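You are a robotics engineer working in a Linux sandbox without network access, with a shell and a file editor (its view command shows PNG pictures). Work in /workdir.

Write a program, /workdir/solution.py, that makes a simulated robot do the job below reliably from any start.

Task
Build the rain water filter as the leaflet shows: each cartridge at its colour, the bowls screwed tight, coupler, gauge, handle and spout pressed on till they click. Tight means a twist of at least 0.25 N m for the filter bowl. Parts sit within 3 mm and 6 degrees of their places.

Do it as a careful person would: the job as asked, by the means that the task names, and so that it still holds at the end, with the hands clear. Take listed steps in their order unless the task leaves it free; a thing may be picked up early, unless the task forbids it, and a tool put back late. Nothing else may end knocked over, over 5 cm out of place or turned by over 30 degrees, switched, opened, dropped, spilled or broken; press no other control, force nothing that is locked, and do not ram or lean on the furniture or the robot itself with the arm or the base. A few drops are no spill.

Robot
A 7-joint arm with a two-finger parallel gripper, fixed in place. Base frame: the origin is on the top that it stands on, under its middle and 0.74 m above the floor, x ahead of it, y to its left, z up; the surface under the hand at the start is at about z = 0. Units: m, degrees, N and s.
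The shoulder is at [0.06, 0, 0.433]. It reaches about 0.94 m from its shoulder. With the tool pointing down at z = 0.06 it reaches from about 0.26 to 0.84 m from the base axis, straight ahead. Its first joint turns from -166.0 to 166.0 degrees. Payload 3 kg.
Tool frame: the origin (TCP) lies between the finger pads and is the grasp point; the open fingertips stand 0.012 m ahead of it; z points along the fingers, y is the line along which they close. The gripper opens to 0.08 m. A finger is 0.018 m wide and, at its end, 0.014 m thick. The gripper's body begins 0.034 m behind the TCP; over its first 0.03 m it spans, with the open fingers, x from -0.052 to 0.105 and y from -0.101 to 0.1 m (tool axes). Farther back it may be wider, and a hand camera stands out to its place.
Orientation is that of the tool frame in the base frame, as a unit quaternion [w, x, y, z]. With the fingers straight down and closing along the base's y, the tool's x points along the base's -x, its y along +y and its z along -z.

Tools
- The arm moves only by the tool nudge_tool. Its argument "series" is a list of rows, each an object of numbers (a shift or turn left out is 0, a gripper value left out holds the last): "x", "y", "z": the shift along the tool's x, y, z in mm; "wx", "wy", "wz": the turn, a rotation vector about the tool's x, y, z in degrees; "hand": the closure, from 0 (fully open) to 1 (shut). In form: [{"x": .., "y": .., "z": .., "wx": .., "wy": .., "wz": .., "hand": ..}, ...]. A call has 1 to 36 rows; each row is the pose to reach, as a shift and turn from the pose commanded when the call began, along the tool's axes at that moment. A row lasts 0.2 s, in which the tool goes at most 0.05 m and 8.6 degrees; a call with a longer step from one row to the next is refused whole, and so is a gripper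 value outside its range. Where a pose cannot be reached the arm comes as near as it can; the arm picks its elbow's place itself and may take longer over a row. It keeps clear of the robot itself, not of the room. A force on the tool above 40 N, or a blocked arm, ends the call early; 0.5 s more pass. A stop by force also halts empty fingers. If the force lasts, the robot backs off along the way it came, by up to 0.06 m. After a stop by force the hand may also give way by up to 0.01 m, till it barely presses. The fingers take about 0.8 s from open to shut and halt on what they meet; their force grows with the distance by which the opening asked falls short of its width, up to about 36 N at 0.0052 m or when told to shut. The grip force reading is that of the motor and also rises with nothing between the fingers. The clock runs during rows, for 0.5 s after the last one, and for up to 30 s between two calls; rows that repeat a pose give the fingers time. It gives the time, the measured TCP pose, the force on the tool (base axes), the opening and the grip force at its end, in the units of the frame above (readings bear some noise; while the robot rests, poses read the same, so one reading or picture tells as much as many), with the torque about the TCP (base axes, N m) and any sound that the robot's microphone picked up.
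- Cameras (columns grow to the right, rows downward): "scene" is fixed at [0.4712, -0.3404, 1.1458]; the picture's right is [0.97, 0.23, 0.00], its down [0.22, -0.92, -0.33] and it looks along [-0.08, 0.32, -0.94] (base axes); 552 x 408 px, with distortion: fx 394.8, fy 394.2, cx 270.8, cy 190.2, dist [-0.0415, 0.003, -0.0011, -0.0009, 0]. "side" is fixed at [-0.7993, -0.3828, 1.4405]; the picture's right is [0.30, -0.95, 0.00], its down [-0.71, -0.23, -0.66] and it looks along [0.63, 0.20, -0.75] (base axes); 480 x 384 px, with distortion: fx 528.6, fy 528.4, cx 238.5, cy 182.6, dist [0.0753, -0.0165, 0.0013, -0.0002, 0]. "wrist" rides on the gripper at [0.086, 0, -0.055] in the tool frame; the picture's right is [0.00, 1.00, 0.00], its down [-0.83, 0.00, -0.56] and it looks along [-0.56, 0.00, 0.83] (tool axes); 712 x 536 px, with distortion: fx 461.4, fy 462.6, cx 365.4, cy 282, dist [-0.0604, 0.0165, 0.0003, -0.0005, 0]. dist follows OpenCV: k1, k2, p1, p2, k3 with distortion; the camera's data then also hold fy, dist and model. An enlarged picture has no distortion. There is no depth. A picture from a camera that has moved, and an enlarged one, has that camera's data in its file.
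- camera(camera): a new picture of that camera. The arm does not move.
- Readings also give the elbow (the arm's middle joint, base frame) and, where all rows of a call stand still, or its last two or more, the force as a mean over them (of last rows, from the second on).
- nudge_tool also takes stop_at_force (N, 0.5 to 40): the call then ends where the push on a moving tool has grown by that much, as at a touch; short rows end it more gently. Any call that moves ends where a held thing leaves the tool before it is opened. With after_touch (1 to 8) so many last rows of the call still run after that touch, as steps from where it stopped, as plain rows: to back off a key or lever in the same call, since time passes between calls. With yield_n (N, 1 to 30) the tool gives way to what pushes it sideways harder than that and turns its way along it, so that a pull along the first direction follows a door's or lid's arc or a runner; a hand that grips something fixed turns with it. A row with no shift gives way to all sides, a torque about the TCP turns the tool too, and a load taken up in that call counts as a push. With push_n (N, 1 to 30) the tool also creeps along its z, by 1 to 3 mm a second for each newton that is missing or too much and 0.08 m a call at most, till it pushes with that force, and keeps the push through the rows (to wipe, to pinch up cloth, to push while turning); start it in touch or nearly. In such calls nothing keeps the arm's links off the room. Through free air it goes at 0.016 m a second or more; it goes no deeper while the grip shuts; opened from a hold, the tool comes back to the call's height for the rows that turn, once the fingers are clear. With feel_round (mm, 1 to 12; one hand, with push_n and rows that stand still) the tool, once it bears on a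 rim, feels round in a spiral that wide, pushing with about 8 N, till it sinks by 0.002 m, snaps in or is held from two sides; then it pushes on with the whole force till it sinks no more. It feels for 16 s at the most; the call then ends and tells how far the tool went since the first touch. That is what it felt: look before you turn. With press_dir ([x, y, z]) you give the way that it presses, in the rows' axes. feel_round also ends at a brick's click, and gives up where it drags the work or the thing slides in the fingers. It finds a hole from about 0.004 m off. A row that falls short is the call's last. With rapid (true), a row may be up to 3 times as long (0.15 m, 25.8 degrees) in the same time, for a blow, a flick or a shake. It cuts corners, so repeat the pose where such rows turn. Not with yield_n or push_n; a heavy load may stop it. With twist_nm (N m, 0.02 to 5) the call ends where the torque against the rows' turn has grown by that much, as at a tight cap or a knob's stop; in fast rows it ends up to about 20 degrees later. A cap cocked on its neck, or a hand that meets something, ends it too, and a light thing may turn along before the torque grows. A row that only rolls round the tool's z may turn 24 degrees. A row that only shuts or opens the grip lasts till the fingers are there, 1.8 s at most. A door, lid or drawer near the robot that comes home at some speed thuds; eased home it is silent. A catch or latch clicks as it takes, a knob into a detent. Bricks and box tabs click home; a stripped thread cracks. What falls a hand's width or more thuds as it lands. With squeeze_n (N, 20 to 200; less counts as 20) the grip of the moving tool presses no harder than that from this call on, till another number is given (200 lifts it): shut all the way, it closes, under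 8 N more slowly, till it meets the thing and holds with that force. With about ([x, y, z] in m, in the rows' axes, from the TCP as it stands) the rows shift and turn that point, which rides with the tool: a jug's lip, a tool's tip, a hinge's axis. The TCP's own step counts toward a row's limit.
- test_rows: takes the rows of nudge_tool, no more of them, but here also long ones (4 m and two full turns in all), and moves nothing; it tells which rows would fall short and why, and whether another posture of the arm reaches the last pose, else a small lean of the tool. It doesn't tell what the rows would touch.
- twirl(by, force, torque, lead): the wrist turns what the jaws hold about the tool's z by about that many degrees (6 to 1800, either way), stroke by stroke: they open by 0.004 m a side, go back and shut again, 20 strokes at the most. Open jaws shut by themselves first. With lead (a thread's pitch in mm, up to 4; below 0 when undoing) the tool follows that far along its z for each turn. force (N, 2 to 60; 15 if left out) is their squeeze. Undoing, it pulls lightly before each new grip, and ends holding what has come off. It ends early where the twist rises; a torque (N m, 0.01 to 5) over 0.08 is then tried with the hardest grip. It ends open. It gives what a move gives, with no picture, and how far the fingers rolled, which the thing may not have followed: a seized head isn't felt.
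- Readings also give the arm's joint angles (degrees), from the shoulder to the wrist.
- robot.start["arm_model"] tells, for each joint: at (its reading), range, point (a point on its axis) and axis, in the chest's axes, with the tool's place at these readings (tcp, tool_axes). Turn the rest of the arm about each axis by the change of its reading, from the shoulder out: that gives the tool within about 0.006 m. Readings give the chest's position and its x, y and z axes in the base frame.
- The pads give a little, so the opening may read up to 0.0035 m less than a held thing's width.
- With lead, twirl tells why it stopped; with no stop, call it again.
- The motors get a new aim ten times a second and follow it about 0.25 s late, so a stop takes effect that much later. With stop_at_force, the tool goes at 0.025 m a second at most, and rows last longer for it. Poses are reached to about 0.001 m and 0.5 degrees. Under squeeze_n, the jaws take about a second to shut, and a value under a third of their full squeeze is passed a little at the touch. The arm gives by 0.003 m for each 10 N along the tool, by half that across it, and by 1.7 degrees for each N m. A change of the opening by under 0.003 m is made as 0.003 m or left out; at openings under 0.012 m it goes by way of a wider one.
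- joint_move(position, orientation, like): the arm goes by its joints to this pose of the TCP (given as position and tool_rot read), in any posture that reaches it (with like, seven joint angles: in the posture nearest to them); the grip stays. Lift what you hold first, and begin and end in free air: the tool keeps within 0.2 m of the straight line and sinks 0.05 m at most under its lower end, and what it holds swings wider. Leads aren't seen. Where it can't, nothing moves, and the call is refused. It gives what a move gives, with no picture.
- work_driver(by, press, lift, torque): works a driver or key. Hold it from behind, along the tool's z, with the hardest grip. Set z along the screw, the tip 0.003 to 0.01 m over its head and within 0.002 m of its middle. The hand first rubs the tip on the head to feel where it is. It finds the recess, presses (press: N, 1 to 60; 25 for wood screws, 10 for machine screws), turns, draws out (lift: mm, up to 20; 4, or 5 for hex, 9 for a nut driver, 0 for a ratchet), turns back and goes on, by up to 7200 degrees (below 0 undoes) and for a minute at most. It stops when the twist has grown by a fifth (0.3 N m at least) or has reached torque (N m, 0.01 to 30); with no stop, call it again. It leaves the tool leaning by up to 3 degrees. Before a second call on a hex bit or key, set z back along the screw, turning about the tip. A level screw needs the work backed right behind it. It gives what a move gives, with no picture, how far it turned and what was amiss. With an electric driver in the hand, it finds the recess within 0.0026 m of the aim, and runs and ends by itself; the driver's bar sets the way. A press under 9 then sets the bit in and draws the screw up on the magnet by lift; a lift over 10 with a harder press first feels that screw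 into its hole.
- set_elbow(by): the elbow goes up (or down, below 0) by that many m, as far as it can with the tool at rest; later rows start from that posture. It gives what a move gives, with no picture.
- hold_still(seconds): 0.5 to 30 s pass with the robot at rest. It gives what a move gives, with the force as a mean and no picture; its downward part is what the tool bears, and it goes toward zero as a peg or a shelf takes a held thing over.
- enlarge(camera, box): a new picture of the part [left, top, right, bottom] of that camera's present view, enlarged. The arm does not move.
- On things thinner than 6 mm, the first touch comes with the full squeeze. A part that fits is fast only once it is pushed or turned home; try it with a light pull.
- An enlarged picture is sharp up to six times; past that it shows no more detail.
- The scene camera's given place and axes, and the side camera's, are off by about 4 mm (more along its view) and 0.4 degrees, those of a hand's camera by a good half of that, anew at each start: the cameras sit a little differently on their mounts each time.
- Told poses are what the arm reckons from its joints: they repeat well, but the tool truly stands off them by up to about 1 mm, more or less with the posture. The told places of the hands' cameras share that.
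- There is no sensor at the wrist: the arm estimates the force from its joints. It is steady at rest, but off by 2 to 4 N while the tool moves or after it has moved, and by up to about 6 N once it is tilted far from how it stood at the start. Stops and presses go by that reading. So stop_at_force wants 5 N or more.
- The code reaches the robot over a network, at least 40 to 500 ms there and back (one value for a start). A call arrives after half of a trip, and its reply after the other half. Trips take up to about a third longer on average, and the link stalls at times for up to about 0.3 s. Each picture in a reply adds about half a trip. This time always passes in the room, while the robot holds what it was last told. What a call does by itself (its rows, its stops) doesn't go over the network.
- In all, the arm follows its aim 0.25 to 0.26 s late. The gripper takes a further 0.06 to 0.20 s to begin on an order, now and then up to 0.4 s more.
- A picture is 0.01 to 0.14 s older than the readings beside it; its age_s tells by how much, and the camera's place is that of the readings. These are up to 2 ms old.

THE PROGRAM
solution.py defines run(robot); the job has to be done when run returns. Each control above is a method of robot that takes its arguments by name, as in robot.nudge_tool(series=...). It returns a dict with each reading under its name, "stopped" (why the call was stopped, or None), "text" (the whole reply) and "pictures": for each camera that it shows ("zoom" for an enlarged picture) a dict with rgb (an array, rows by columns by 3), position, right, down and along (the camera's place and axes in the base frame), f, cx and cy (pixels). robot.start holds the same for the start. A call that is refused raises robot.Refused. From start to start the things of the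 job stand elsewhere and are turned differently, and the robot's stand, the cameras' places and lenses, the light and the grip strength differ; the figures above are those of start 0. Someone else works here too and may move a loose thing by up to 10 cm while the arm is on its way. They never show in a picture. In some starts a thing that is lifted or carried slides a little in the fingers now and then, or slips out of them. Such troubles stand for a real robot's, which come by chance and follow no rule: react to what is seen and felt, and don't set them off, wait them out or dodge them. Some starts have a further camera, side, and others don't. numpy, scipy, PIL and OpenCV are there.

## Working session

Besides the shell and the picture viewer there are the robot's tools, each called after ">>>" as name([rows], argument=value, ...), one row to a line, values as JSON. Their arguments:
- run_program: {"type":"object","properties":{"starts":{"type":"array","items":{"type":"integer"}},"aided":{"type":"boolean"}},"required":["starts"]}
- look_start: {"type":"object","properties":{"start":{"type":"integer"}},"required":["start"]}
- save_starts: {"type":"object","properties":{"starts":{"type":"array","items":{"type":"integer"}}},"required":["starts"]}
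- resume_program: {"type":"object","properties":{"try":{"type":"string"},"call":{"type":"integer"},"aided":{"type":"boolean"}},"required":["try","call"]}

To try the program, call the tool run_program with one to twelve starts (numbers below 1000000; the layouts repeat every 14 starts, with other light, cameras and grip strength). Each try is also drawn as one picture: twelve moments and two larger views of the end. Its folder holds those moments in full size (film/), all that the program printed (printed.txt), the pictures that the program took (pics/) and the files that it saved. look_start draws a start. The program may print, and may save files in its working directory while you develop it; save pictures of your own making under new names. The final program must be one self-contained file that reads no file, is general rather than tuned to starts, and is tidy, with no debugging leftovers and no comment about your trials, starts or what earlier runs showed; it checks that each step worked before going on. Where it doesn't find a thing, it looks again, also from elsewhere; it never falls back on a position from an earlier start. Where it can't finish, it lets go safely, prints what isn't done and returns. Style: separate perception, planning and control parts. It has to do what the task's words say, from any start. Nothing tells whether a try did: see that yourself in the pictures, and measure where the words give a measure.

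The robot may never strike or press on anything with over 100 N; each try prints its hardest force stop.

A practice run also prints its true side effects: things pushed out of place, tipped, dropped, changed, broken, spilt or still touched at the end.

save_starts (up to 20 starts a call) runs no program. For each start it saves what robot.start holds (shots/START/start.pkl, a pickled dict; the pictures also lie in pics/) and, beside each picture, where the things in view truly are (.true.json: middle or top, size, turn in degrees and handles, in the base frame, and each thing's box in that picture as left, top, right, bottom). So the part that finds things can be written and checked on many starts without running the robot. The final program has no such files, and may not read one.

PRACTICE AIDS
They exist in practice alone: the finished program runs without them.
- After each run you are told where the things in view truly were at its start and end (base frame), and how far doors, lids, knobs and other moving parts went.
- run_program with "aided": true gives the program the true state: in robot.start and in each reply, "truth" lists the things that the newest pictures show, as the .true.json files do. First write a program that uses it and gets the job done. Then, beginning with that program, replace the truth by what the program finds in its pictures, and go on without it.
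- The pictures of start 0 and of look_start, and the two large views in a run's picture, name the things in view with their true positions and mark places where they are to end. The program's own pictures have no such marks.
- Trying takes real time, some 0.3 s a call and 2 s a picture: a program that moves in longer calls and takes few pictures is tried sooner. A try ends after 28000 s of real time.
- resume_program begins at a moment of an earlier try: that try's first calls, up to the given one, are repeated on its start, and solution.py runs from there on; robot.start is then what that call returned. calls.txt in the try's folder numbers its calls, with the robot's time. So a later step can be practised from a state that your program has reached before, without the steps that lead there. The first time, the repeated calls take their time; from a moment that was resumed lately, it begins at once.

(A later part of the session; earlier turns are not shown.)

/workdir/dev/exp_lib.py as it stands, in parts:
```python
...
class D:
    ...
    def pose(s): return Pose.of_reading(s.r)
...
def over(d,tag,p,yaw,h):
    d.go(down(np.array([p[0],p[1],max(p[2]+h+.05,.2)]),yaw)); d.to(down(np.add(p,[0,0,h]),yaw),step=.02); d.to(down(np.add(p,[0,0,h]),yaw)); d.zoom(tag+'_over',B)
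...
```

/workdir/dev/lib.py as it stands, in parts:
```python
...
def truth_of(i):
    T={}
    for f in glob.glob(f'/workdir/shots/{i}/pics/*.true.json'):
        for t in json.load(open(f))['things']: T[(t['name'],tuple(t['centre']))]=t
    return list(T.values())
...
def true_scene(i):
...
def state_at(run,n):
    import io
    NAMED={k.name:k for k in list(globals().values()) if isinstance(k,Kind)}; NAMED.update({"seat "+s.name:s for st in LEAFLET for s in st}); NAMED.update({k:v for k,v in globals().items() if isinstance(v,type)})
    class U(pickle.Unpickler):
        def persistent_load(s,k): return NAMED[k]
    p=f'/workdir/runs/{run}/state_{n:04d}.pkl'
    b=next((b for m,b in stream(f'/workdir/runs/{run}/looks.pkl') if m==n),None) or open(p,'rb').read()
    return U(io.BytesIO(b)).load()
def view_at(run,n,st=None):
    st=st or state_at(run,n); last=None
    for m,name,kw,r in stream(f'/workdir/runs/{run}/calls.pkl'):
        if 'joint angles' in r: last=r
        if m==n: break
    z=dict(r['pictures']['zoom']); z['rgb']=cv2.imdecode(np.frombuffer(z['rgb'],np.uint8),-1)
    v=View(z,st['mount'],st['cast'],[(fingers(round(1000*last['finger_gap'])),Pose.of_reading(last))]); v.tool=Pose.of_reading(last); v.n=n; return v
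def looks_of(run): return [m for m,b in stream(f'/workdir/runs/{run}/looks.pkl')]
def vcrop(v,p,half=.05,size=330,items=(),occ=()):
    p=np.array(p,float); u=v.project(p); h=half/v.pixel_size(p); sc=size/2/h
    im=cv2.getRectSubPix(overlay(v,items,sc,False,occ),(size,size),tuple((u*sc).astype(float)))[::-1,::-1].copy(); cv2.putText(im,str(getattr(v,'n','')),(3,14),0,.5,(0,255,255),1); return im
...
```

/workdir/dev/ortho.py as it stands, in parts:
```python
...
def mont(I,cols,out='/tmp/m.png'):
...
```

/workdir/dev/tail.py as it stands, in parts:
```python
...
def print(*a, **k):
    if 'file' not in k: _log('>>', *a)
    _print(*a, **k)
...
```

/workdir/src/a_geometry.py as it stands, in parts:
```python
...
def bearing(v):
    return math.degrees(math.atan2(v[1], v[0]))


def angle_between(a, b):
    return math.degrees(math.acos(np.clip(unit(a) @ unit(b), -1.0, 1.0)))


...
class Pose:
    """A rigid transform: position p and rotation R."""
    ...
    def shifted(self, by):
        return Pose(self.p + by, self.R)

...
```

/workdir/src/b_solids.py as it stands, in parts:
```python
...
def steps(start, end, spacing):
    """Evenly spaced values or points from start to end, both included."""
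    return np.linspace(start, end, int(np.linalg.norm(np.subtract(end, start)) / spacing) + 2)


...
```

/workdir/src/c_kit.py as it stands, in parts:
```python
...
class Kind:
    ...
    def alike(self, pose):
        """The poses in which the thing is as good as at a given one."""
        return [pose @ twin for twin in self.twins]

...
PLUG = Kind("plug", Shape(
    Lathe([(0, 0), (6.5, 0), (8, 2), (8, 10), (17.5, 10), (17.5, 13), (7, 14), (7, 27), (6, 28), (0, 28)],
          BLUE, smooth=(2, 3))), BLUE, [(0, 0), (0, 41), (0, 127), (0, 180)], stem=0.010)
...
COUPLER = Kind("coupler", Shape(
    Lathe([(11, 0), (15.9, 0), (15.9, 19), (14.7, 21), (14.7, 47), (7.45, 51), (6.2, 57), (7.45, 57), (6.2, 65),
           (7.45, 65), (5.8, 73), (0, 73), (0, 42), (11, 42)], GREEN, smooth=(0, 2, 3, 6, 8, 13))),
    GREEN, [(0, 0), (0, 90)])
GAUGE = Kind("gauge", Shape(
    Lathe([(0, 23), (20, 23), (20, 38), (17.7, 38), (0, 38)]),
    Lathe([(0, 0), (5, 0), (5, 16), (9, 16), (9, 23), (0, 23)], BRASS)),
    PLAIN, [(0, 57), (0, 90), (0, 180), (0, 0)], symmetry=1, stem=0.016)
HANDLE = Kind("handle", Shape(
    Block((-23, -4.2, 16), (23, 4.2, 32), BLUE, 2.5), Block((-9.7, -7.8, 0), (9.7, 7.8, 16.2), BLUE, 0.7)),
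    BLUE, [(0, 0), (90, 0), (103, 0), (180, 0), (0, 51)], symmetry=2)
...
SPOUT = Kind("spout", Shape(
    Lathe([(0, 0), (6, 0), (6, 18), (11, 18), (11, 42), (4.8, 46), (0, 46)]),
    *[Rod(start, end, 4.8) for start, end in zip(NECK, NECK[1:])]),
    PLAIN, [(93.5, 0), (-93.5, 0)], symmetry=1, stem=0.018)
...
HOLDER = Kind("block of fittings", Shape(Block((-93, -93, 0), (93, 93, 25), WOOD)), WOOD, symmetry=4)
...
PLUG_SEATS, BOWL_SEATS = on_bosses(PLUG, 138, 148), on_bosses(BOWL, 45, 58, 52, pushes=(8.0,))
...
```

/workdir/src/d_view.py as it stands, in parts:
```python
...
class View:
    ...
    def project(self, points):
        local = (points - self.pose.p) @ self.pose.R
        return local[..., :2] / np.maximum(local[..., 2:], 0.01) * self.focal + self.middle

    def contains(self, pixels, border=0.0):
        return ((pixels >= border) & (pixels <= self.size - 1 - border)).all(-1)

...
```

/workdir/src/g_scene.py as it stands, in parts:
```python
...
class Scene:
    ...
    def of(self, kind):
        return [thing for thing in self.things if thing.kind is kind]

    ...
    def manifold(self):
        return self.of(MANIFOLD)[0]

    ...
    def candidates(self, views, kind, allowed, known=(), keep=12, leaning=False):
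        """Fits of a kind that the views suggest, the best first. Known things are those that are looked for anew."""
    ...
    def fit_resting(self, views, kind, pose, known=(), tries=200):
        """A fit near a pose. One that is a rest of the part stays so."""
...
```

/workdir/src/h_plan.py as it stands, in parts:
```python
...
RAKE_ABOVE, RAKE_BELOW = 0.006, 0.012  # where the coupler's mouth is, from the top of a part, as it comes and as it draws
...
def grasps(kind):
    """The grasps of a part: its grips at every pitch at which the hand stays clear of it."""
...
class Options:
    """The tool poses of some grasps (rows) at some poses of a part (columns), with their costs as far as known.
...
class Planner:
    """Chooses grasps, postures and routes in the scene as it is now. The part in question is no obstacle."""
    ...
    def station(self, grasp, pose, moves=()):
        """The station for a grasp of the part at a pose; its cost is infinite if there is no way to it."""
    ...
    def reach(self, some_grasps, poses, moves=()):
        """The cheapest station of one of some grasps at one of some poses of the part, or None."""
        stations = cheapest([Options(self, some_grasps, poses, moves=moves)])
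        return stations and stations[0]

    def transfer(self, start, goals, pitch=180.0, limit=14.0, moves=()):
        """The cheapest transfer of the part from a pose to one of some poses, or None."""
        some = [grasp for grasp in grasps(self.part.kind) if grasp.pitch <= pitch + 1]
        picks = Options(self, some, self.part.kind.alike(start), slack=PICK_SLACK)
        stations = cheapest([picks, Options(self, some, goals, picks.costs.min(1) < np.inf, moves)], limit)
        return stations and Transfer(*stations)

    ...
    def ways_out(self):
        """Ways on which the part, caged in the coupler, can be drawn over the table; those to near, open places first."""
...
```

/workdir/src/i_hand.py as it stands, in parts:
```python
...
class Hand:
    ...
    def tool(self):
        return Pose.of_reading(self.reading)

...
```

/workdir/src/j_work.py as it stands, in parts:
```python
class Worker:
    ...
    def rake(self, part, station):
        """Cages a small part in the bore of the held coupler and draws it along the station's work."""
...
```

```bash
cd /workdir; sed -n '/===== plug/,$p' runs/036_start48/log.txt | cut -c1-130 | grep -v "fit_held\|correction\|STOP\|press" | head -40; cat > /tmp/a.py <<'E'
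exec(open('/workdir/dev/lib.py').read())
run='036_start48'; L=looks_of(run); ims=[]
for n in (63,65,99,103,135,139):
    st=state_at(run,n); v=view_at(run,n,st); ims.append(vcrop(v,[.21,-.1,.01] if n>70 else [.2,.06,.01],.12,440,[t.body for t in st['scene'].of(PLUG)]))
    print(n,[(t.centre*1000).round() for t in st['scene'].of(PLUG)])
mont(ims,3)
E
OMP_NUM_THREADS=1 python /tmp/a.py
```

```text
 371  874 ===== plug 3
 377  881 enter cost 2.1 tilt 15 w 14 pitch 15 p [248. 113.  30.] q [ -13.   26.   28.  165. -150.   27.  -25.]
 378  882 find_again plug [247.1 109.6   0.3] d [-3.6 -3.9 -0.2] tilt 0
 380  884 find_again plug [247.1 109.6   0.4] d [0.  0.1 0.1] tilt 0
 382  886 shut gap 12.8 force 29.8
 393  903 enter cost 1.5 tilt 15 w 14 pitch 15 p [313.   6. 167.] q [111.  80. -99. 166.  72.  96. -25.]
 410  935 height_at plug 1.2
 410  935 ===== plug 2
 418  943 enter cost 4.6 tilt 15 w 14 pitch 15 p [ 220. -117.   30.] q [ -50.   23.    4.  164. -106.   17.   27.]
 419  945 find_again plug [ 213.5 -116.     0.4] d [-4.9  2.2 -0.2] tilt 0
 419  945 >> plug 2: it lies otherwise than it seemed
 420  946 ===== plug 2
 426  955 enter cost 0.8 tilt 45 w 29 pitch 45 p [ 300. -442.   40.] q [-71.  39.   2. 104.  21.  78.  19.]
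 427  956 find_again coupler [ 300.7 -440.4    0.3] d [ 0.7 -0.4  0.3] tilt 0
 429  959 find_again coupler [ 300.6 -440.7    0.6] d [-0.1 -0.2  0.3] tilt 0
 431  962 shut gap 31.0 force 29.6
 437  973 enter cost 1.0 tilt 45 w 29 pitch 45 p [ 219. -122.   74.] q [-53.   8.  12. 160.   2.  56.   3.]
 445  989 >> plug 2: it had to be drawn into the open first
 445  989 ===== plug 2
 448  994 enter cost 0.8 tilt 44 w 29 pitch 44 p [ 299. -441.   40.] q [-71.  38.   1. 105.  21.  78.  19.]
 464 1016 enter cost 4.1 tilt 30 w 14 pitch 30 p [ 219. -125.   30.] q [ 61.  82. -80. 164.  82. 105. -33.]
 465 1018 find_again plug [ 214.3 -117.3   27.8] d [-3.4  3.1 27.8] tilt 180
 465 1018 >> plug 2: it lies otherwise than it seemed
 466 1018 ===== plug 2
 471 1023 enter cost 0.9 tilt 30 w 14 pitch 30 p [ 239. -159.   31.] q [-38.   3.  -3. 164.  -2.  43.  -1.]
 472 1024 find_again plug [ 235.5 -150.7    0.5] d [ 0.2  5.3 -0.1] tilt 0
 474 1028 find_again plug [ 235.9 -150.9    0.7] d [ 0.4 -0.1  0.2] tilt 0
 476 1030 shut gap 13.0 force 29.8
 480 1037 enter cost 0.5 tilt 30 w 14 pitch 30 p [383.  76. 168.] q [-10.  -0.  24. 147.  -1.  63.  -1.]
 499 1072 height_at plug -0.9
 499 1072 ===== plug 1
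 499 1073 >> plug 1: the hand cannot get at it
 499 1073 ===== plug 1
 499 1075 >> plug 1: the hand cannot get at it
 499 1075 ===== plug 1
 499 1076 >> plug 1: the hand cannot get at it
 499 1076 ===== plug 1
 499 1078 >> plug 1: the hand cannot get at it
 499 1078 ===== plug 1
 499 1079 >> plug 1: the hand cannot get at it
63 [array([190.,  40.,  14.]), array([ 239., -124.,   13.]), array([181., -69.,  14.])]
65 [array([191.,  41.,  14.]), array([ 239., -124.,   13.]), array([181., -69.,  14.])]
99 [array([251., 113.,  14.]), array([ 239., -124.,   13.]), array([181., -69.,  14.])]
103 [array([251., 113.,  14.]), array([ 240., -124.,   15.]), array([181., -69.,  14.])]
135 [array([251., 113.,  14.]), array([ 235., -156.,   15.]), array([181., -69.,  14.])]
139 [array([251., 113.,  14.]), array([ 235., -156.,   15.]), array([182., -70.,  15.])]
```

View /tmp/m.png

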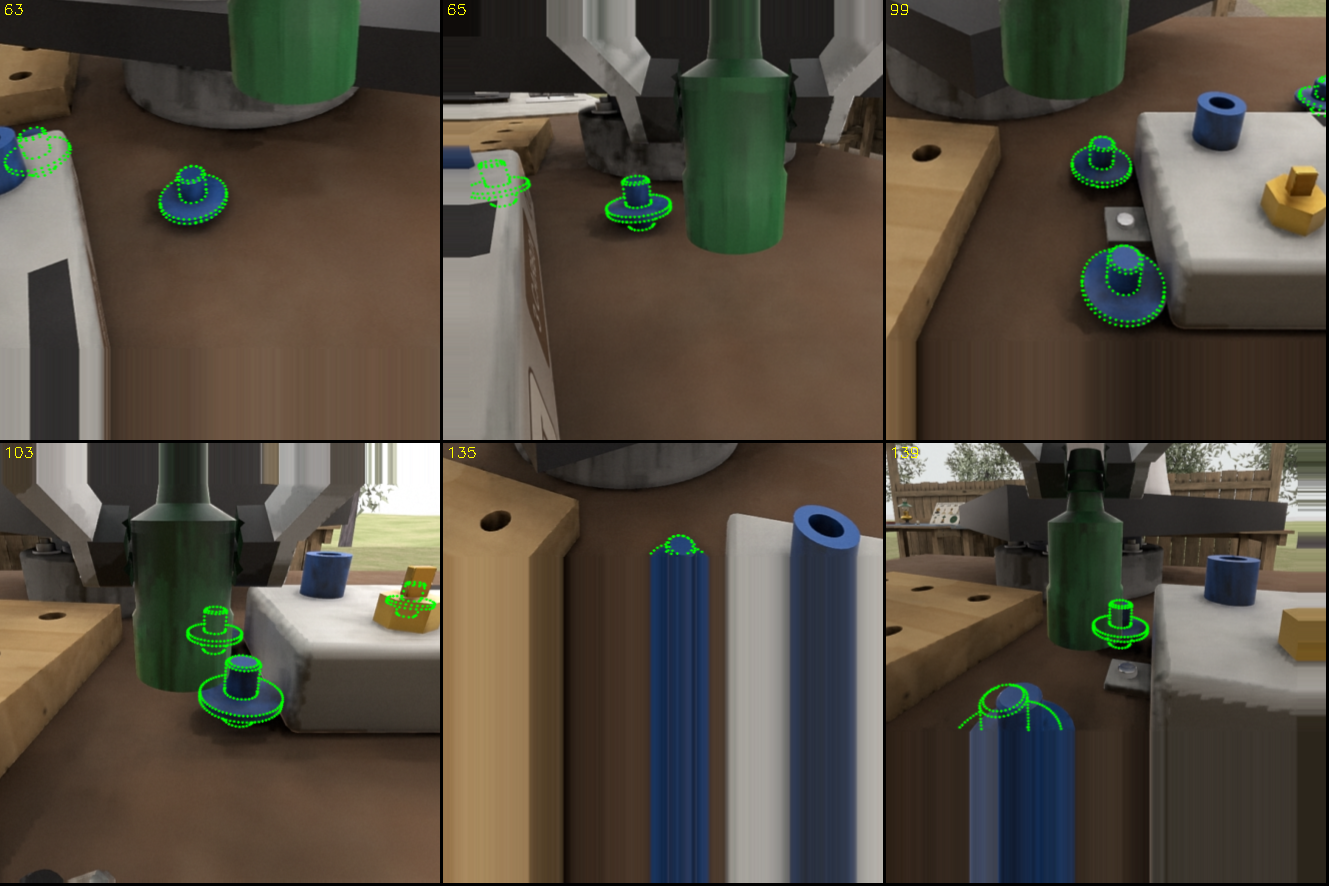

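```bash
cd /workdir; cat > /tmp/a.py <<'E'
exec(open('/workdir/dev/lib.py').read())
run='036_start48'; L=looks_of(run); ims=[]
for n in (419,465,472):
    st=state_at(run,n); v=view_at(run,n,st); ims.append(vcrop(v,[.214,-.117,.014],.06,440,[t.body for t in st['scene'].of(PLUG)]))
    if n==465:
        S=st['scene']; part=min(S.of(PLUG),key=lambda t:np.linalg.norm(t.centre-[.214,-.117,0])); c=part.centre
        print(S.fit_resting([v],PLUG,part.pose,[part]).support)
        for f in S.candidates([v],PLUG,lambda p,s:np.linalg.norm(p-c,axis=1)<.03+s,[part],6,True): print('%.2f'%f.support,(f.pose(PLUG.shape.centre)*1000).round(1),angle_between(f.pose.axis,Z).round())
mont(ims,3)
E
OMP_NUM_THREADS=1 python /tmp/a.py; cat src/f_find.py | sed -n 1,184p | grep -n "def \|class "
```

```text
0.699311922785004
1:def colour_cast(views):
12:class Cover:
15:    def __init__(self, view, things, table=None):
33:    def _fill(self, image, points, value, skin):
40:    def evidence(self, pixels, heights, paints):
47:class Plan:
52:    def __init__(self, covers, height):
60:    def table_corners(self):
75:    def match(self, kind):
97:class PaintSearch:
100:    def __init__(self, kind, covers, random):
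108:    def scores(self, R, p):
128:    def score(self, pose):
131:    def proposals(self, rests, level, allowed, count):
154:    def polish(self, pose, reach=0.3):
167:    def run(self, allowed, level, seeds, keep, count=2400):Traceback (most recent call last):
  File "/tmp/a.py", line 8, in <module>
    for f in S.candidates([v],PLUG,lambda p,s:np.linalg.norm(p-c,axis=1)<.03+s,[part],6,True): print('%.2f'%f.support,(f.pose(PLUG.shape.centre)*1000).round(1),angle_between(f.pose.axis,Z).round())
                                                                                                                                                                ^^^^^^^^^^^^^^^^^^^^^^^^^^^^^^^^^^
AttributeError: 'float' object has no attribute 'round'
```

View /tmp/m.png

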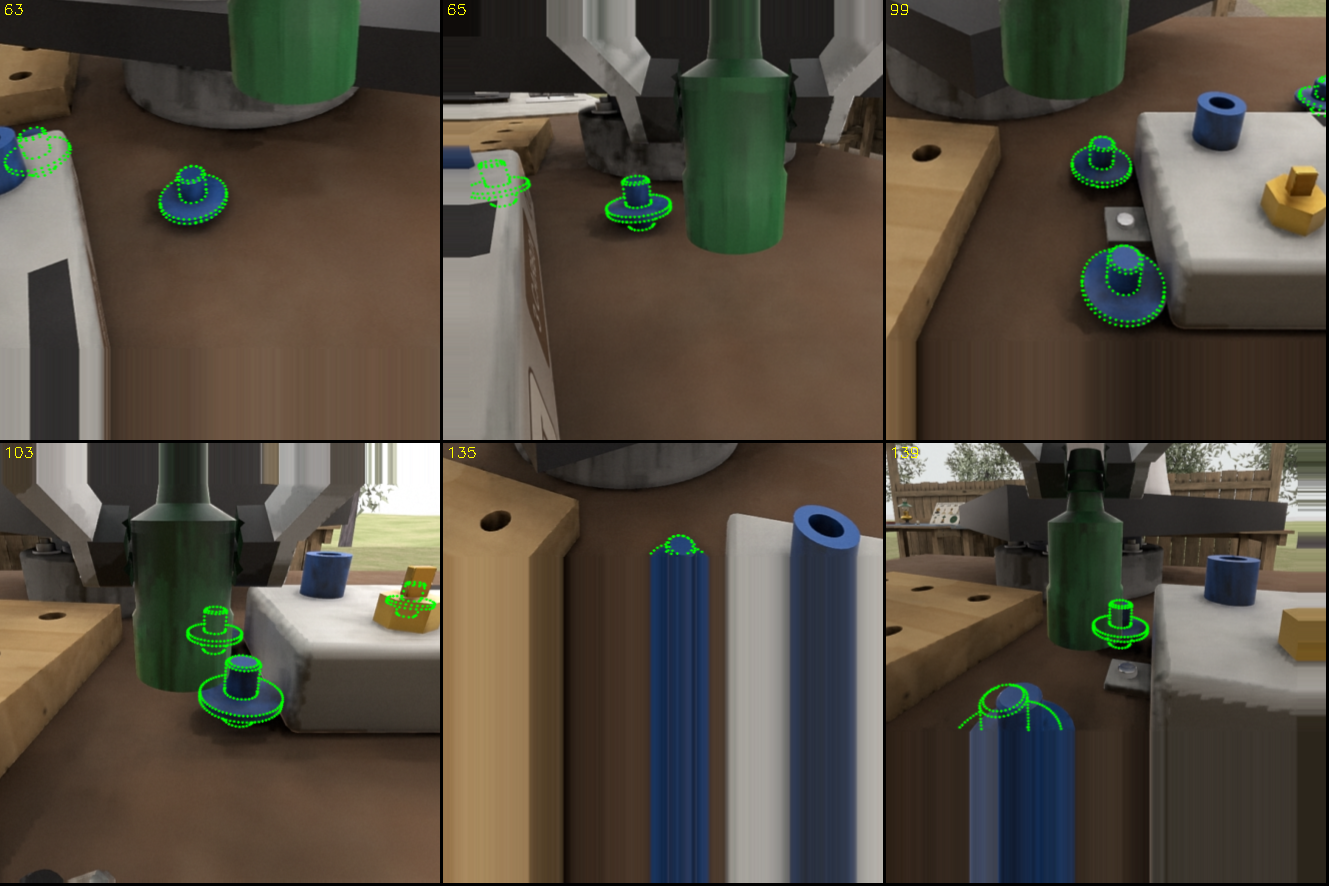

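```bash
cd /workdir; sed -i 's/angle_between(f.pose.axis,Z).round()/round(angle_between(f.pose.axis,Z))/' /tmp/a.py; sed -i 's/^mont(ims,3)/mont(ims,3)/; s/\.06,440/.045,300/' /tmp/a.py; OMP_NUM_THREADS=1 python /tmp/a.py
```

```text
0.699311922785004
0.84 [ 214.3 -117.3   13.8] 180
0.70 [ 214.4 -117.8   14.5] 0
```

View /tmp/m.png

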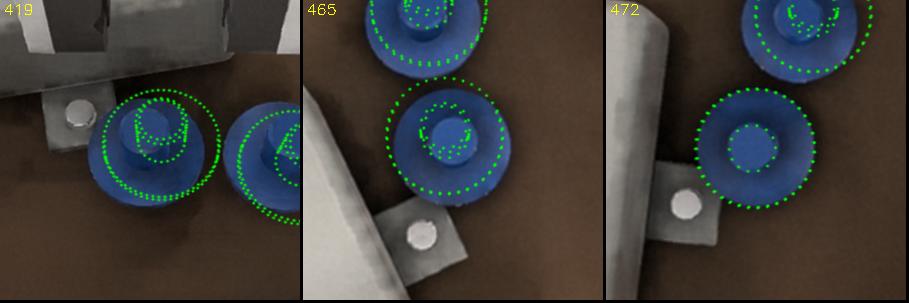

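```bash
cd /workdir; cat > /tmp/a.py <<'E'
exec(open('/workdir/dev/lib.py').read())
run='036_start54'; st=state_at(run,86); S=st['scene']; arm=st['arm']
for t in S.things: print(t.kind.name,(t.centre*1000).round(),round(bearing(t.pose.R[:,0])),round(angle_between(t.pose.axis,Z)),end=' | ')
part=min(S.of(PLUG),key=lambda t:np.linalg.norm(t.centre-[.169,-.072,0])); seat=S.manifold.pose@PLUG_SEATS[1].pose
P=Planner(arm,S,part); rake=S.of(COUPLER)[0]; PR=Planner(arm,S,rake,(),part); start=part.pose
points = start(PLUG.shape.points(0.002)); over = Pose(points[points[:, 2] > points[:, 2].max() - 0.002].mean(0) + Z * RAKE_ABOVE)
for way in itertools.islice(P.ways_out(),8):
    t=P.transfer(start.shifted(way[-1]),PLUG.alike(seat),90,6.0)
    back = [shift - way[-1] for a, b in zip([0 * Z] + way, way) for shift in steps(a, b, 0.03)[:-1]]
    shifts = back[::-1] + [shift - Z * (RAKE_ABOVE + RAKE_BELOW) for shift in back + [0 * Z]]
    t0=time.time(); r=PR.reach(grasps(COUPLER),COUPLER.alike(over.shifted(way[-1])),list(map(Pose,shifts)))
    o=Options(PR,grasps(COUPLER),COUPLER.alike(over.shifted(way[-1])),moves=list(map(Pose,shifts)))
    tr=PR.transfer(rake.pose,COUPLER.alike(over.shifted(way[-1])),90,moves=list(map(Pose,shifts)))
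    print('\n',[(w[:2]*1000).round().tolist() for w in way],t and round(t.cost,1),'reach',r and (round(r.cost,1),r.grasp.width,round(r.grasp.pitch)),'n',np.isfinite(o.costs).sum(),'tr',tr and tr.cost,'%.1fs'%(time.time()-t0),end='')
E
OMP_NUM_THREADS=1 python /tmp/a.py
```

```text
stand [-30.  40. 250.] 0 0 | manifold [378.  75.  38.] 45 0 | block of fittings [ 138. -201.   12.] -135 0 | rack [462. -44.   8.] -133 0 | leaflet [ 618. -175.  131.] 41 0 | seal [ 398. -114.   18.] -51 0 | seal [463. -44.  18.] -146 0 | seal [527.  26.  18.] 154 0 | coupler [ 223. -200.   61.] -147 0 | plug [263.  98.  14.] 161 0 | plug [ 298. -154.   14.] 53 0 | plug [169. -72.  14.] -58 0 | cartridge [671. 164.  45.] -131 0 | cartridge [535. 330.  44.] 84 0 | handle [  86. -241.   36.] -135 0 | bowl [782. 412.  29.] 128 91 | bowl [607. 469.  29.] -33 91 | bowl [827. 251.  30.] 22 91 | cartridge [672. 274.  44.] -122 0 | spout [ 114. -309.   85.] -136 3 | strainer [ 211. -321.   14.] -43 0 | 
 [[8.0, 0.0], [20.0, -12.0]] None reach (np.float64(1.8), 0.0149, 60) n 46 tr 5.4177691319986865 1.5s
 [[4.0, 4.0], [0.0, 12.0], [0.0, 48.0], [28.0, 108.0], [28.0, 188.0], [60.0, 220.0], [72.0, 220.0]] 2.4 reach None n 5 tr None 4.0s
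 [[4.0, 4.0], [0.0, 12.0], [0.0, 48.0], [28.0, 108.0], [28.0, 196.0], [36.0, 216.0], [72.0, 252.0]] 1.8 reach None n 5 tr None 4.3s
 [[4.0, 4.0], [0.0, 12.0], [0.0, 48.0], [28.0, 108.0], [28.0, 192.0], [72.0, 236.0], [100.0, 236.0]] 2.0 reach None n 5 tr None 4.8s
 [[4.0, 4.0], [0.0, 12.0], [0.0, 48.0], [28.0, 108.0], [28.0, 196.0], [40.0, 224.0], [92.0, 276.0]] 1.3 reach None n 5 tr None 5.3s
 [[4.0, 4.0], [0.0, 12.0], [0.0, 48.0], [28.0, 108.0], [28.0, 196.0], [92.0, 260.0], [120.0, 260.0]] 1.3 reach None n 5 tr None 5.4s
 [[4.0, 4.0], [0.0, 12.0], [0.0, 48.0], [28.0, 108.0], [28.0, 192.0], [72.0, 236.0], [128.0, 236.0], [132.0, 232.0]] 1.9 reach None n 5 tr None 5.7s
 [[4.0, 4.0], [0.0, 12.0], [0.0, 48.0], [28.0, 108.0], [28.0, 196.0], [32.0, 204.0], [100.0, 272.0], [148.0, 272.0]] 1.0 reach None n 5 tr None 6.2s
```

```bash
cd /workdir; cat > /tmp/a.py <<'E'
exec(open('/workdir/dev/lib.py').read())
run='036_start54'; L=looks_of(run); ims=[]; print(L[:40])
for n in L[:14]:
    st=state_at(run,n); v=view_at(run,n,st)
    if v.contains(v.project(np.array([.15,-.17,0])),60): ims.append(vcrop(v,[.17,-.17,.01],.2,520))
mont(ims[:3],3)
E
OMP_NUM_THREADS=1 python /tmp/a.py; sed -n 1,60p runs/036_start54/log.txt | grep -v "study \(seal\|bowl\|cart\|plug\)" | cut -c1-120
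```

```text
[4, 7, 9, 11, 13, 15, 17, 20, 23, 26, 29, 31, 34, 38, 40, 44, 50, 52, 54, 58, 60, 62, 64, 66, 68, 70, 73, 78, 82, 84, 86, 91, 93, 105, 107, 112, 119, 143, 148, 150]
   0    0 ===== survey
  31  193 calibrate [-0.2 -0.3 -4.1] [ 0.1  0.2 -0. ] manifold [ 0.3783  0.0748 -0.    ] 45.19
  31  217 study coupler [ 223. -201.   61.] doubt True shade 0.00
  31  252 study handle [  89. -243.   36.] doubt True shade 0.00
  31  283 study gauge [ 135. -202.   44.] doubt True shade 0.00
  31  285 study spout [ 112. -310.   85.] doubt True shade 0.00
  31  287 study strainer [ 211. -322.   14.] doubt True shade 0.00
  31  287 find_parts missing []
  34  304 find_again coupler [ 222.8 -200.1   24.4] d [0.  0.9 0.3] tilt 0
  34  304 study coupler [ 223. -200.   61.] doubt False shade 0.00
  34  304 find_again plug [168.6 -71.6   0.1] d [0.  0.8 0.4] tilt 0
  38  309 find_again cartridge [671.5 164.4  -0.1] d [-0.5 -1.6 -0.2] tilt 0
  38  309 find_again cartridge [671.8 274.1  -0.6] d [ 0.  -0.4 -0.4] tilt 0
  40  311 find_again cartridge [534.8 329.8  -1. ] d [ 0.6 -0.4 -1.1] tilt 0
  44  316 find_again handle [  85.6 -241.4   19.7] d [-3.6  1.7  0.1] tilt 0
  44  316 study handle [  86. -241.   36.] doubt False shade 0.00
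  44  316 find_again gauge None
  44  317 find_again spout [ 135.8 -287.8    7.6] d [4.4 3.6 0.9] tilt 3
  44  317 study spout [ 114. -309.   85.] doubt False shade 0.00
  50  323 find_again bowl [742.1 463.2  30.7] d [-1.4 -3.1  1.5] tilt 91
  52  326 find_again bowl [662.4 435.   30.1] d [-0.9 -1.1  0.6] tilt 91
  54  328 find_again bowl [887.8 274.7  30.7] d [-2.5 -1.7  1.4] tilt 91
  58  334 find_again strainer [ 211.4 -320.7   -0.1] d [0.4 1.  0.1] tilt 0
  58  334 study strainer [ 211. -321.   14.] doubt False shade 0.00
  73  353 study gauge [ 134. -201.   40.] doubt True shade 0.00
  73  353 find_parts missing []
  78  360 find_again gauge None
  82  365 study gauge [ 120. -211.   44.] doubt True shade 0.00
  82  365 find_parts missing []
  84  368 find_again gauge None
  86  372 study gauge [ 415. -240.   20.] doubt False shade 0.00
  86  372 find_parts missing []
  86  372 ===== clearing
  86  393 ===== seal 3
  90  407 enter cost 0.2 tilt 0 w 5 pitch 0 p [ 425. -110.   28.] q [-15.  10.  -2. 159.   2.  11.  63.]
  91  408 find_again seal [ 397.5 -113.9   15.9] d [-0.9  0.1  0.2] tilt 0
  93  411 find_again seal [ 397.5 -114.2   15.9] d [-0.1 -0.3  0. ] tilt 0
  95  414 nudge_tool STOP stopped in row 7: the force on the tool changed by as much as was aske None F [1.0, -0.4, 0.6]
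  97  417 shut gap 4.4 force 40.6
 104  429 enter cost 1.4 tilt 0 w 5 pitch 0 p [337.  14.  70.] q [-15.  18.  25. 147. 155. -18. -73.]
 105  430 fit_held seal 0.71 d [0.1 0.1 0.4] [0.4 0.2 0. ]
```

View /tmp/m.png

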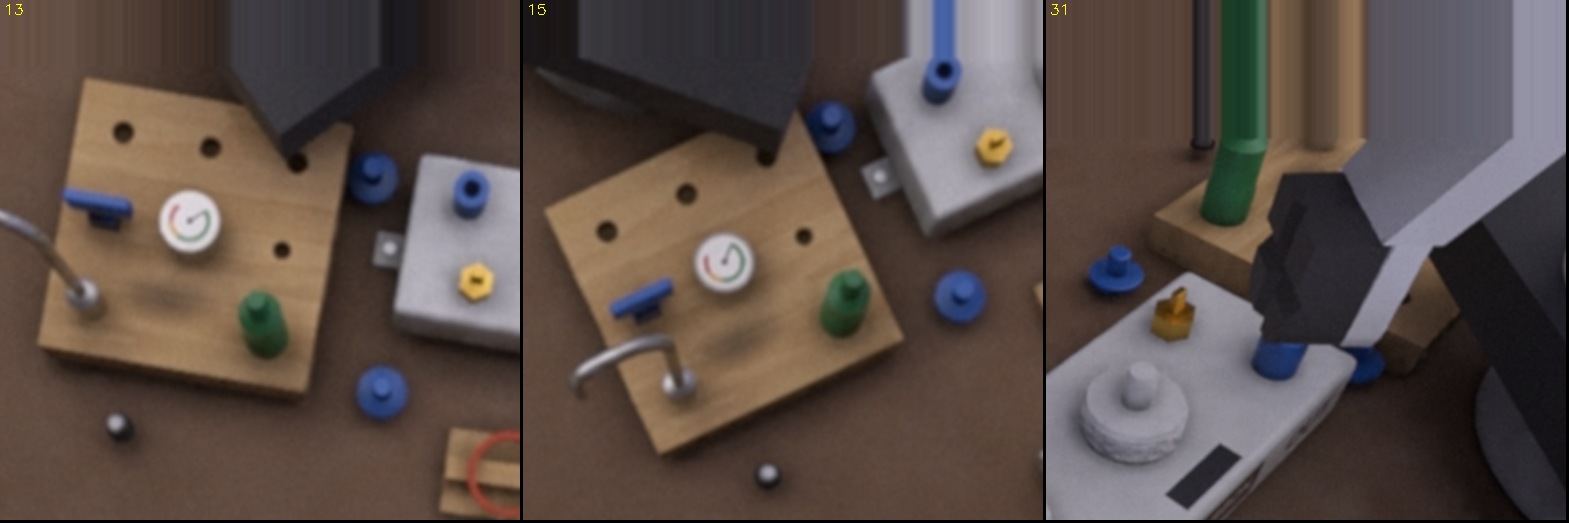

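```bash
cd /workdir; cat > /tmp/a.py <<'E'
exec(open('/workdir/dev/lib.py').read())
run='036_start54'; ims=[]
for n in (44,78,84):
    st=state_at(run,n); v=view_at(run,n,st); S=st['scene']; g=S.of(GAUGE)[0]
    ims.append(vcrop(v,[.135,-.2,.04],.13,480,[t.body for t in S.things if t.kind in(GAUGE,HOLDER,HANDLE,SPOUT,COUPLER)]))
    c=g.centre; print(n,c,S.fit_resting([v],GAUGE,g.pose,[g]).support,[('%.2f'%f.support,(f.pose(GAUGE.shape.centre)*1000).round(1),round(angle_between(f.pose.axis,Z))) for f in S.candidates([v],GAUGE,lambda p,s:np.linalg.norm(p-c,axis=1)<.03+s,[g],6,True)])
st=state_at(run,86); v=view_at(run,86,st); ims.append(vcrop(v,[.415,-.24,.02],.13,480))
print(S.of(HOLDER)[0].pose.p,bearing(S.of(HOLDER)[0].pose.R[:,0]),[ (t['name'],t['centre'],t['yaw']) for t in truth_of(12) if 'gauge' in t['name'] or 'spout' in t['name'] or 'coupler' in t['name']])
mont(ims,4)
E
OMP_NUM_THREADS=1 python /tmp/a.py
```

```text
44 [ 0.1348 -0.2022  0.0437] 0.2482659078994051 []
78 [ 0.1336 -0.2006  0.0398] 0.2777986630052377 []
84 [ 0.1197 -0.2107  0.044 ] 0.17156060612213922 []
[ 0.1382 -0.2006 -0.    ] -134.98482633824287 [('hose coupler', [0.222, -0.201, 0.062], -135.0), ('pressure gauge', [0.134, -0.201, 0.028], -135.0)]
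```

View /tmp/m.png

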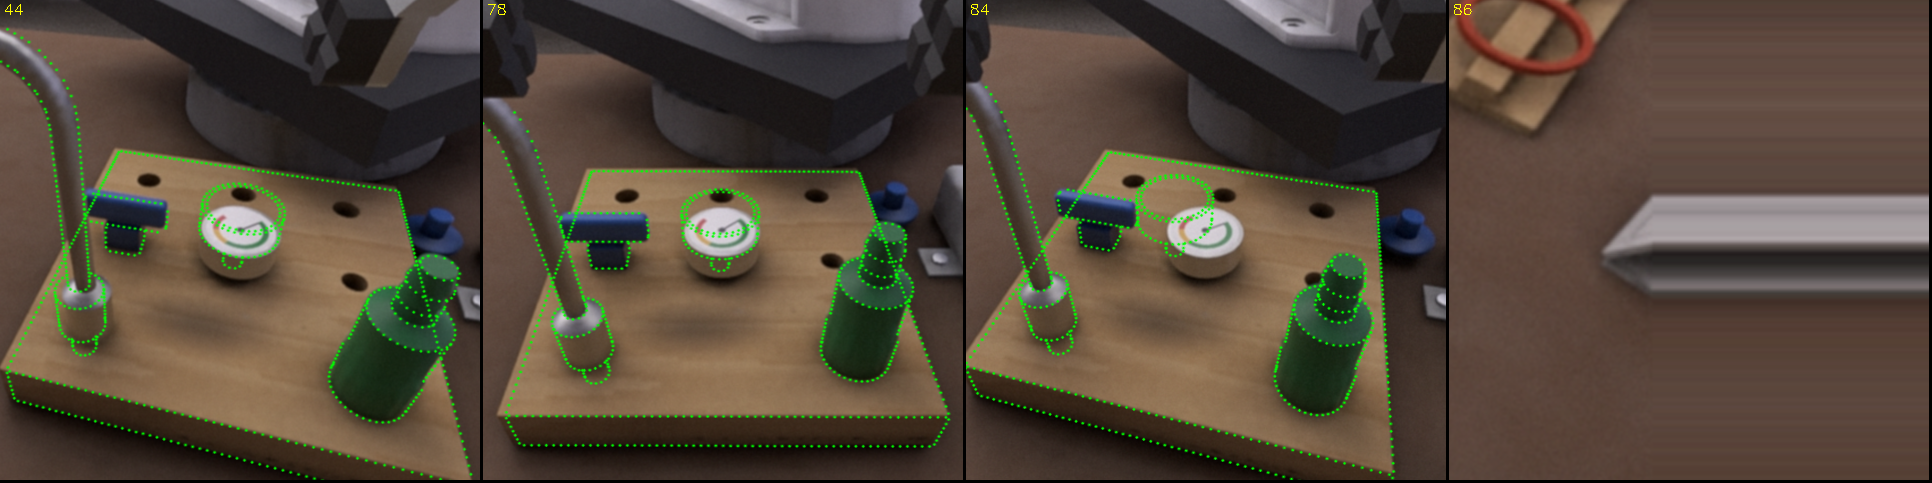

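```bash
cd /workdir; sed -n 97,184p src/f_find.py; cat dev/t4.py; cat dev/ed.py
```

```text
class PaintSearch:
    """Looks for things of a kind: poses at which its paints fill its outline and end there."""

    def __init__(self, kind, covers, random):
        self.kind, self.covers, self.random = kind, covers, random
        points, normals, paints = kind.shape.surface(kind.shape.size / 24)
        rank = self.random.random(len(points)) * np.bincount(paints)[paints] ** 0.6
        some = np.argsort(rank)[:220]
        self.points, self.normals, self.paints = points[some], normals[some], paints[some]
        self.halo = 0.001 + 0.03 * kind.shape.size

    def scores(self, R, p):
        """A score up to 1 for each pose, and how many views' worth of evidence it rests on."""
        points = self.points @ R.transpose(0, 2, 1) + p[:, None]
        normals = self.normals @ R.transpose(0, 2, 1)
        outward = circle(1.0, 0.35)[:, :2]
        sums = np.zeros((4, len(p)))
        for cover in self.covers:
            view = cover.view
            near = np.flatnonzero(view.contains(view.project(points[:, :8])).any(1))
            pixels, heights, sight = view.project(points[near]), points[near, :, 2], view.pose.p - p[near]
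            area = np.maximum(np.einsum("hni,hi->hn", normals[near], sight), 0) + 1e-9
            shown, telling = cover.evidence(pixels, heights, self.paints)
            weight = telling * area / area.sum(1, keepdims=True)
            sums[:2, near] += [(weight * shown).sum(1), weight.sum(1)]
            rim = np.arange(len(near))[:, None], (pixels @ outward.T).argmax(1)
            halo = 1.5 + self.halo * view.focal[0] / np.linalg.norm(sight, axis=1)
            shown, telling = cover.evidence(pixels[rim] + halo[:, None, None] * outward, heights[rim], self.kind.paint)
            sums[2:, near] += [(telling * shown).mean(1), telling.mean(1)]
        return (sums[0] - sums[2] * (sums[1] + 0.1) / (sums[3] + 0.1)) / (sums[1] + 0.15), sums[1]

    def score(self, pose):
        return tuple(float(value[0]) for value in self.scores(pose.R[None], pose.p[None]))

    def proposals(self, rests, level, allowed, count):
        """Resting poses that put some point of the thing on an unexplained pixel of its paint."""
        own = self.points[self.paints == self.kind.paint]
        found = [(np.zeros((0, 3, 3)), np.zeros((0, 3)))]
        for cover in self.covers:
            free = (cover.view.paints[self.kind.paint] > 150) & (cover.paints[self.kind.paint] == 0) & (cover.top < 1)
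            free = cv2.morphologyEx(free.astype(np.uint8), cv2.MORPH_OPEN, np.ones((2, 2), np.uint8))
            pixels = np.argwhere(free)[:, ::-1].astype(float)
            pixels = pixels[allowed(cover.view.at_height(pixels, self.kind.shape.size / 4), self.kind.shape.size)]
            if len(pixels) == 0:
                continue
            pixels = self.random.choice(pixels, min(count // len(self.covers), 3 * len(pixels)))
            rest = self.random.integers(len(rests), size=len(pixels))
            yaws = Rotation.from_rotvec(np.outer(self.random.uniform(0, 2 * np.pi, len(pixels)), Z)).as_matrix()
            R = yaws @ np.array([pose.R for pose in rests])[rest]
            foot = np.array([pose.p[2] for pose in rests])[rest]
            arm = np.einsum("hij,hj->hi", R, self.random.choice(own, len(pixels)))
            p = cover.view.at_height(pixels, foot + arm[:, 2]) - arm
            p = cover.view.at_height(pixels, level(p + R @ self.kind.shape.centre) + foot + arm[:, 2]) - arm
            keep = allowed(p + R @ self.kind.shape.centre, 0.0)
            found.append((R[keep], p[keep]))
        return joined(found)

    def polish(self, pose, reach=0.3):
        """Slides and turns a pose on its top to the best score near it."""
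        best, width = -1.0, reach
        for _ in range(5):
            moves = np.vstack([np.zeros(4), self.random.normal(size=(40, 4)) * width])
            moves *= [self.kind.shape.size / 2, self.kind.shape.size / 2, 0.006 * (pose.p[2] > 0.012), 1.0]
            turns = Rotation.from_rotvec(np.outer(moves[:, 3], Z)).as_matrix()
            centre = pose(self.kind.shape.centre)
            R, p = turns @ pose.R, centre + turns @ (pose.p - centre) + moves[:, :3]
            scores = self.scores(R, p)[0]
            best, pose, width = scores.max(), Pose(p[scores.argmax()], R[scores.argmax()]), 0.55 * width
        return best, pose

    def run(self, allowed, level, seeds, keep, count=2400):
        """Distinct (score, pose) pairs, the best first. The seeds are poses that are likely anyway."""
        R, p = joined([self.proposals(self.kind.rests, level, allowed, count),
                       *[(pose.R[None], pose.p[None]) for pose in seeds]])
        if len(p) == 0:
            return []
        scores, centres = self.scores(R, p)[0], p + R @ self.kind.shape.centre
        found = []
        while len(found) < keep and scores.max() > 0.1:
            best = scores.argmax()
            found.append(self.polish(Pose(p[best], R[best])))
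            near = np.linalg.norm(centres - centres[best], axis=1) < self.kind.shape.size
            alike = (R[:, :, 2] @ R[best][:, 2] > 0.85) & (self.kind.round | (R[:, :, 0] @ R[best][:, 0] > 0.7))
            scores[near] -= 0.1
            scores[near & alike] = -1.0
        return sorted(found, key=lambda pair: -pair[0])


exec(open('/workdir/dev/lib.py').read())
arm=Arm(pickle.load(open('/workdir/shots/0/start.pkl','rb')))
tl=lambda st:angle_between(st.tool.axis,-Z)
def go(P,st,held=None):
    global q,s
    t=time.time(); pts=hand_points()
    if held: pts=np.concatenate([pts,st.grasp.pose.inverse()(held.kind.shape.points(.012))])
    r=P.route(q,st.posture,pts); s+=('' if r and len(r)<3 else '{%s}'%(r and len(r)))+('{%.0fs}'%(time.time()-t) if time.time()-t>3 else '')
    if not r: pickle.dump((q,st.posture,pts,[(t.kind.name,t.pose.p,t.pose.R) for t in S.things if t is not held],S.table),open('/tmp/nr%d_%d.pkl'%(i,len(s)),'wb'))
    q=st.posture
for i in map(int,sys.argv[1:]):
    S=true_scene(i); s=''; T0=time.time(); q=np.array([36.5,-6.5,3.1,137.3,.5,49.2,39.3]); seats=seats_of(S.manifold.pose)
    for part in S.of(PLUG):
        P=Planner(arm,S,part)
        if Planner(arm,S.with_things([Thing(k,p,True) for k,p in seats[3:6]]),part).next_transfer(seats[7][1])[1]>5.5:
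            tr=P.to_table(PLUG.rests[0],4.0)
            if tr: s+=' move(%d,%d)%.1f'%(*part.pose.p[:2]*1000,tr.cost); part.pose=tr.place.pose; continue
            t=time.time(); r=P.raking(seats[6][1],S.of(COUPLER)[0]); s+=' rake(%d,%d)'%tuple(part.pose.p[:2]*1000)
            if r:
                tr=r; d=(tr.place.tool.p-tr.place.work[len(tr.place.work)//2].p)*[1,1,0]; go(Planner(arm,S),tr.pick); go(Planner(arm,S,S.of(COUPLER)[0]),tr.place,S.of(COUPLER)[0]); s+='w%.0f'%(1000*tr.pick.grasp.width); s+='%.1f(%.0f)>%s[%.0fs]'%(tr.cost,tl(tr.place),(d[:2]*1000).round(),time.time()-t); part.pose=part.pose.shifted(d)
            else: s+='FAIL'
    for k,seat in seats:
        part=[t for t in S.of(k) if not t.fixed]; part=min(part,key=lambda t:np.linalg.norm(t.centre-seat.p)) if k is not CARTRIDGE else [t for t in part if t.name.startswith(['mesh','sed','carb'][3-len(part)])][0]
        s+=' '+k.name[:3]; seat=swivelled(k,seat) if k is SPOUT else seat; goal=seat.shifted(Z*.018) if k is SEAL else seat
        for step in range(3):
            t=time.time(); P=Planner(arm,S,part); tr,c=P.next_transfer(goal)
            if tr is None: s+=':FAIL(%d,%d)'%tuple(part.pose.p[:2]*1000); break
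            s+=':%.1f'%tr.cost+('(%.0f>%.0f)'%(tl(tr.pick),tl(tr.place)) if tl(tr.pick)+tl(tr.place)>5 else '')+('[%.0fs]'%(time.time()-t) if time.time()-t>4 else '')
            go(Planner(arm,S),tr.pick); go(P,tr.place,part); part.pose=tr.place.pose
            if np.linalg.norm(part.pose.p-goal.p)<1e-6: break
        part.pose=seat; part.fixed=True
        if k is SEAL: st=Planner(arm,S,part).reach(SEAL_PRESSES,SEAL.alike(seat)); s+='+%.1f(%.0f)'%(st.cost,tl(st)) if st else '+FAIL'
        if k is BOWL: st=Planner(arm,S,part).screwing(seat); s+='+%.1f(%.0f)/%d'%(st.cost,tl(st),15*len(st.work)) if st else '+FAIL'
    print(i,s,'%.0fs'%(time.time()-T0),flush=True)
def sub(f,a,b,n=1):
    f='/workdir/src/'+[x for x in __import__('os').listdir('/workdir/src') if x.startswith(f)][0] if '/' not in f else f
    s=open(f).read(); assert s.count(a)>=1,(f,a); open(f,'w').write(s.replace(a,b,n))
def between(f,a,b,new):
    f='/workdir/src/'+[x for x in __import__('os').listdir('/workdir/src') if x.startswith(f)][0] if '/' not in f else f
    s=open(f).read(); i=s.index(a); j=s.index(b,i+1) if b else len(s); open(f,'w').write(s[:i]+new+s[j:])
```

```bash
cd /workdir; cat > /tmp/a.py <<'E'
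exec(open('/workdir/dev/lib.py').read())
run='036_start54'; st=state_at(run,86); arm=st['arm']
for S in (st['scene'],true_scene(12)):
    part=min(S.of(PLUG),key=lambda t:np.linalg.norm(t.centre-[.169,-.072,0])); seat=S.manifold.pose@PLUG_SEATS[1].pose
    P=Planner(arm,S,part); rake=S.of(COUPLER)[0]; PR=Planner(arm,S,rake,(),part); start=part.pose
    points = start(PLUG.shape.points(0.002)); over = Pose(points[points[:, 2] > points[:, 2].max() - 0.002].mean(0) + Z * RAKE_ABOVE)
    ways=list(itertools.islice(P.ways_out(),3)); way=ways[1]; print([[(w[:2]*1000).round().tolist() for w in way] for way in ways])
    G=[g for g in grasps(COUPLER) if g.pitch<91]
    for sh in [shift for a, b in zip([0 * Z] + way, way) for shift in steps(a, b, 0.03)[:-1]][:8]:
        o=Options(PR,G,COUPLER.alike(over.shifted(sh)),moves=[Pose(-Z*.018)]); ok=[]
        for r,c in zip(*np.nonzero(np.isfinite(o.costs))):
            g=G[r]
            if g.pitch>61: continue
            s=PR.station(g,o.poses[c],[Pose(-Z*.018)])
            if s.cost<9: ok.append((round(g.width*1000),round(g.pitch*np.sign(s.tool.R[2,0])),round(bearing(s.tool.R[:,1]*1.0))))
        d=collections.defaultdict(list)
        for w,p,y in ok: d[w,p].append(y)
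        print((over.p+sh)[:2].round(3),{k:(len(v),sorted(v)[:6]) if len(v)<7 else len(v) for k,v in d.items() if k[0]==15 or len(d)<6},flush=True)
E
OMP_NUM_THREADS=1 timeout 560 python /tmp/a.py | cut -c1-420
```

```text
[[[8.0, 0.0], [20.0, -12.0]], [[4.0, 4.0], [0.0, 12.0], [0.0, 48.0], [28.0, 108.0], [28.0, 188.0], [60.0, 220.0], [72.0, 220.0]], [[4.0, 4.0], [0.0, 12.0], [0.0, 48.0], [28.0, 108.0], [28.0, 196.0], [36.0, 216.0], [72.0, 252.0]]]
[ 0.169 -0.072] {(15, 60): 8}
[ 0.173 -0.068] {(15, -60): (1, [-135]), (15, -45): (2, [-120, -120]), (15, -30): (2, [-90, -90]), (15, 45): (1, [105]), (15, 60): 10}
[ 0.169 -0.06 ] {(15, 60): (4, [60, 75, 75, 75])}
[ 0.169 -0.042] {(15, 60): (1, [60])}
[ 0.169 -0.024] {(15, 60): (2, [105, 105])}
[ 0.178 -0.004] {(15, 60): 12}
[0.187 0.016] {(15, 60): 16}
[0.197 0.036] {(15, -45): (2, [-45, -45]), (15, -30): (1, [-120]), (15, -15): (4, [-75, -75, -75, -75]), (15, 45): 20, (15, 60): 21}
[[[44.0, -44.0], [60.0, -48.0]], [[32.0, -32.0]], [[44.0, -44.0], [52.0, -44.0], [80.0, -72.0]]]
[ 0.168 -0.072] {(15, 60): 8}
[ 0.184 -0.088] {(15, -60): (4, [-135, -135, -135, -135]), (15, -45): 18, (15, -30): (3, [-90, -90, -90]), (15, -15): 17, (15, 45): 26, (15, 60): 24}
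```

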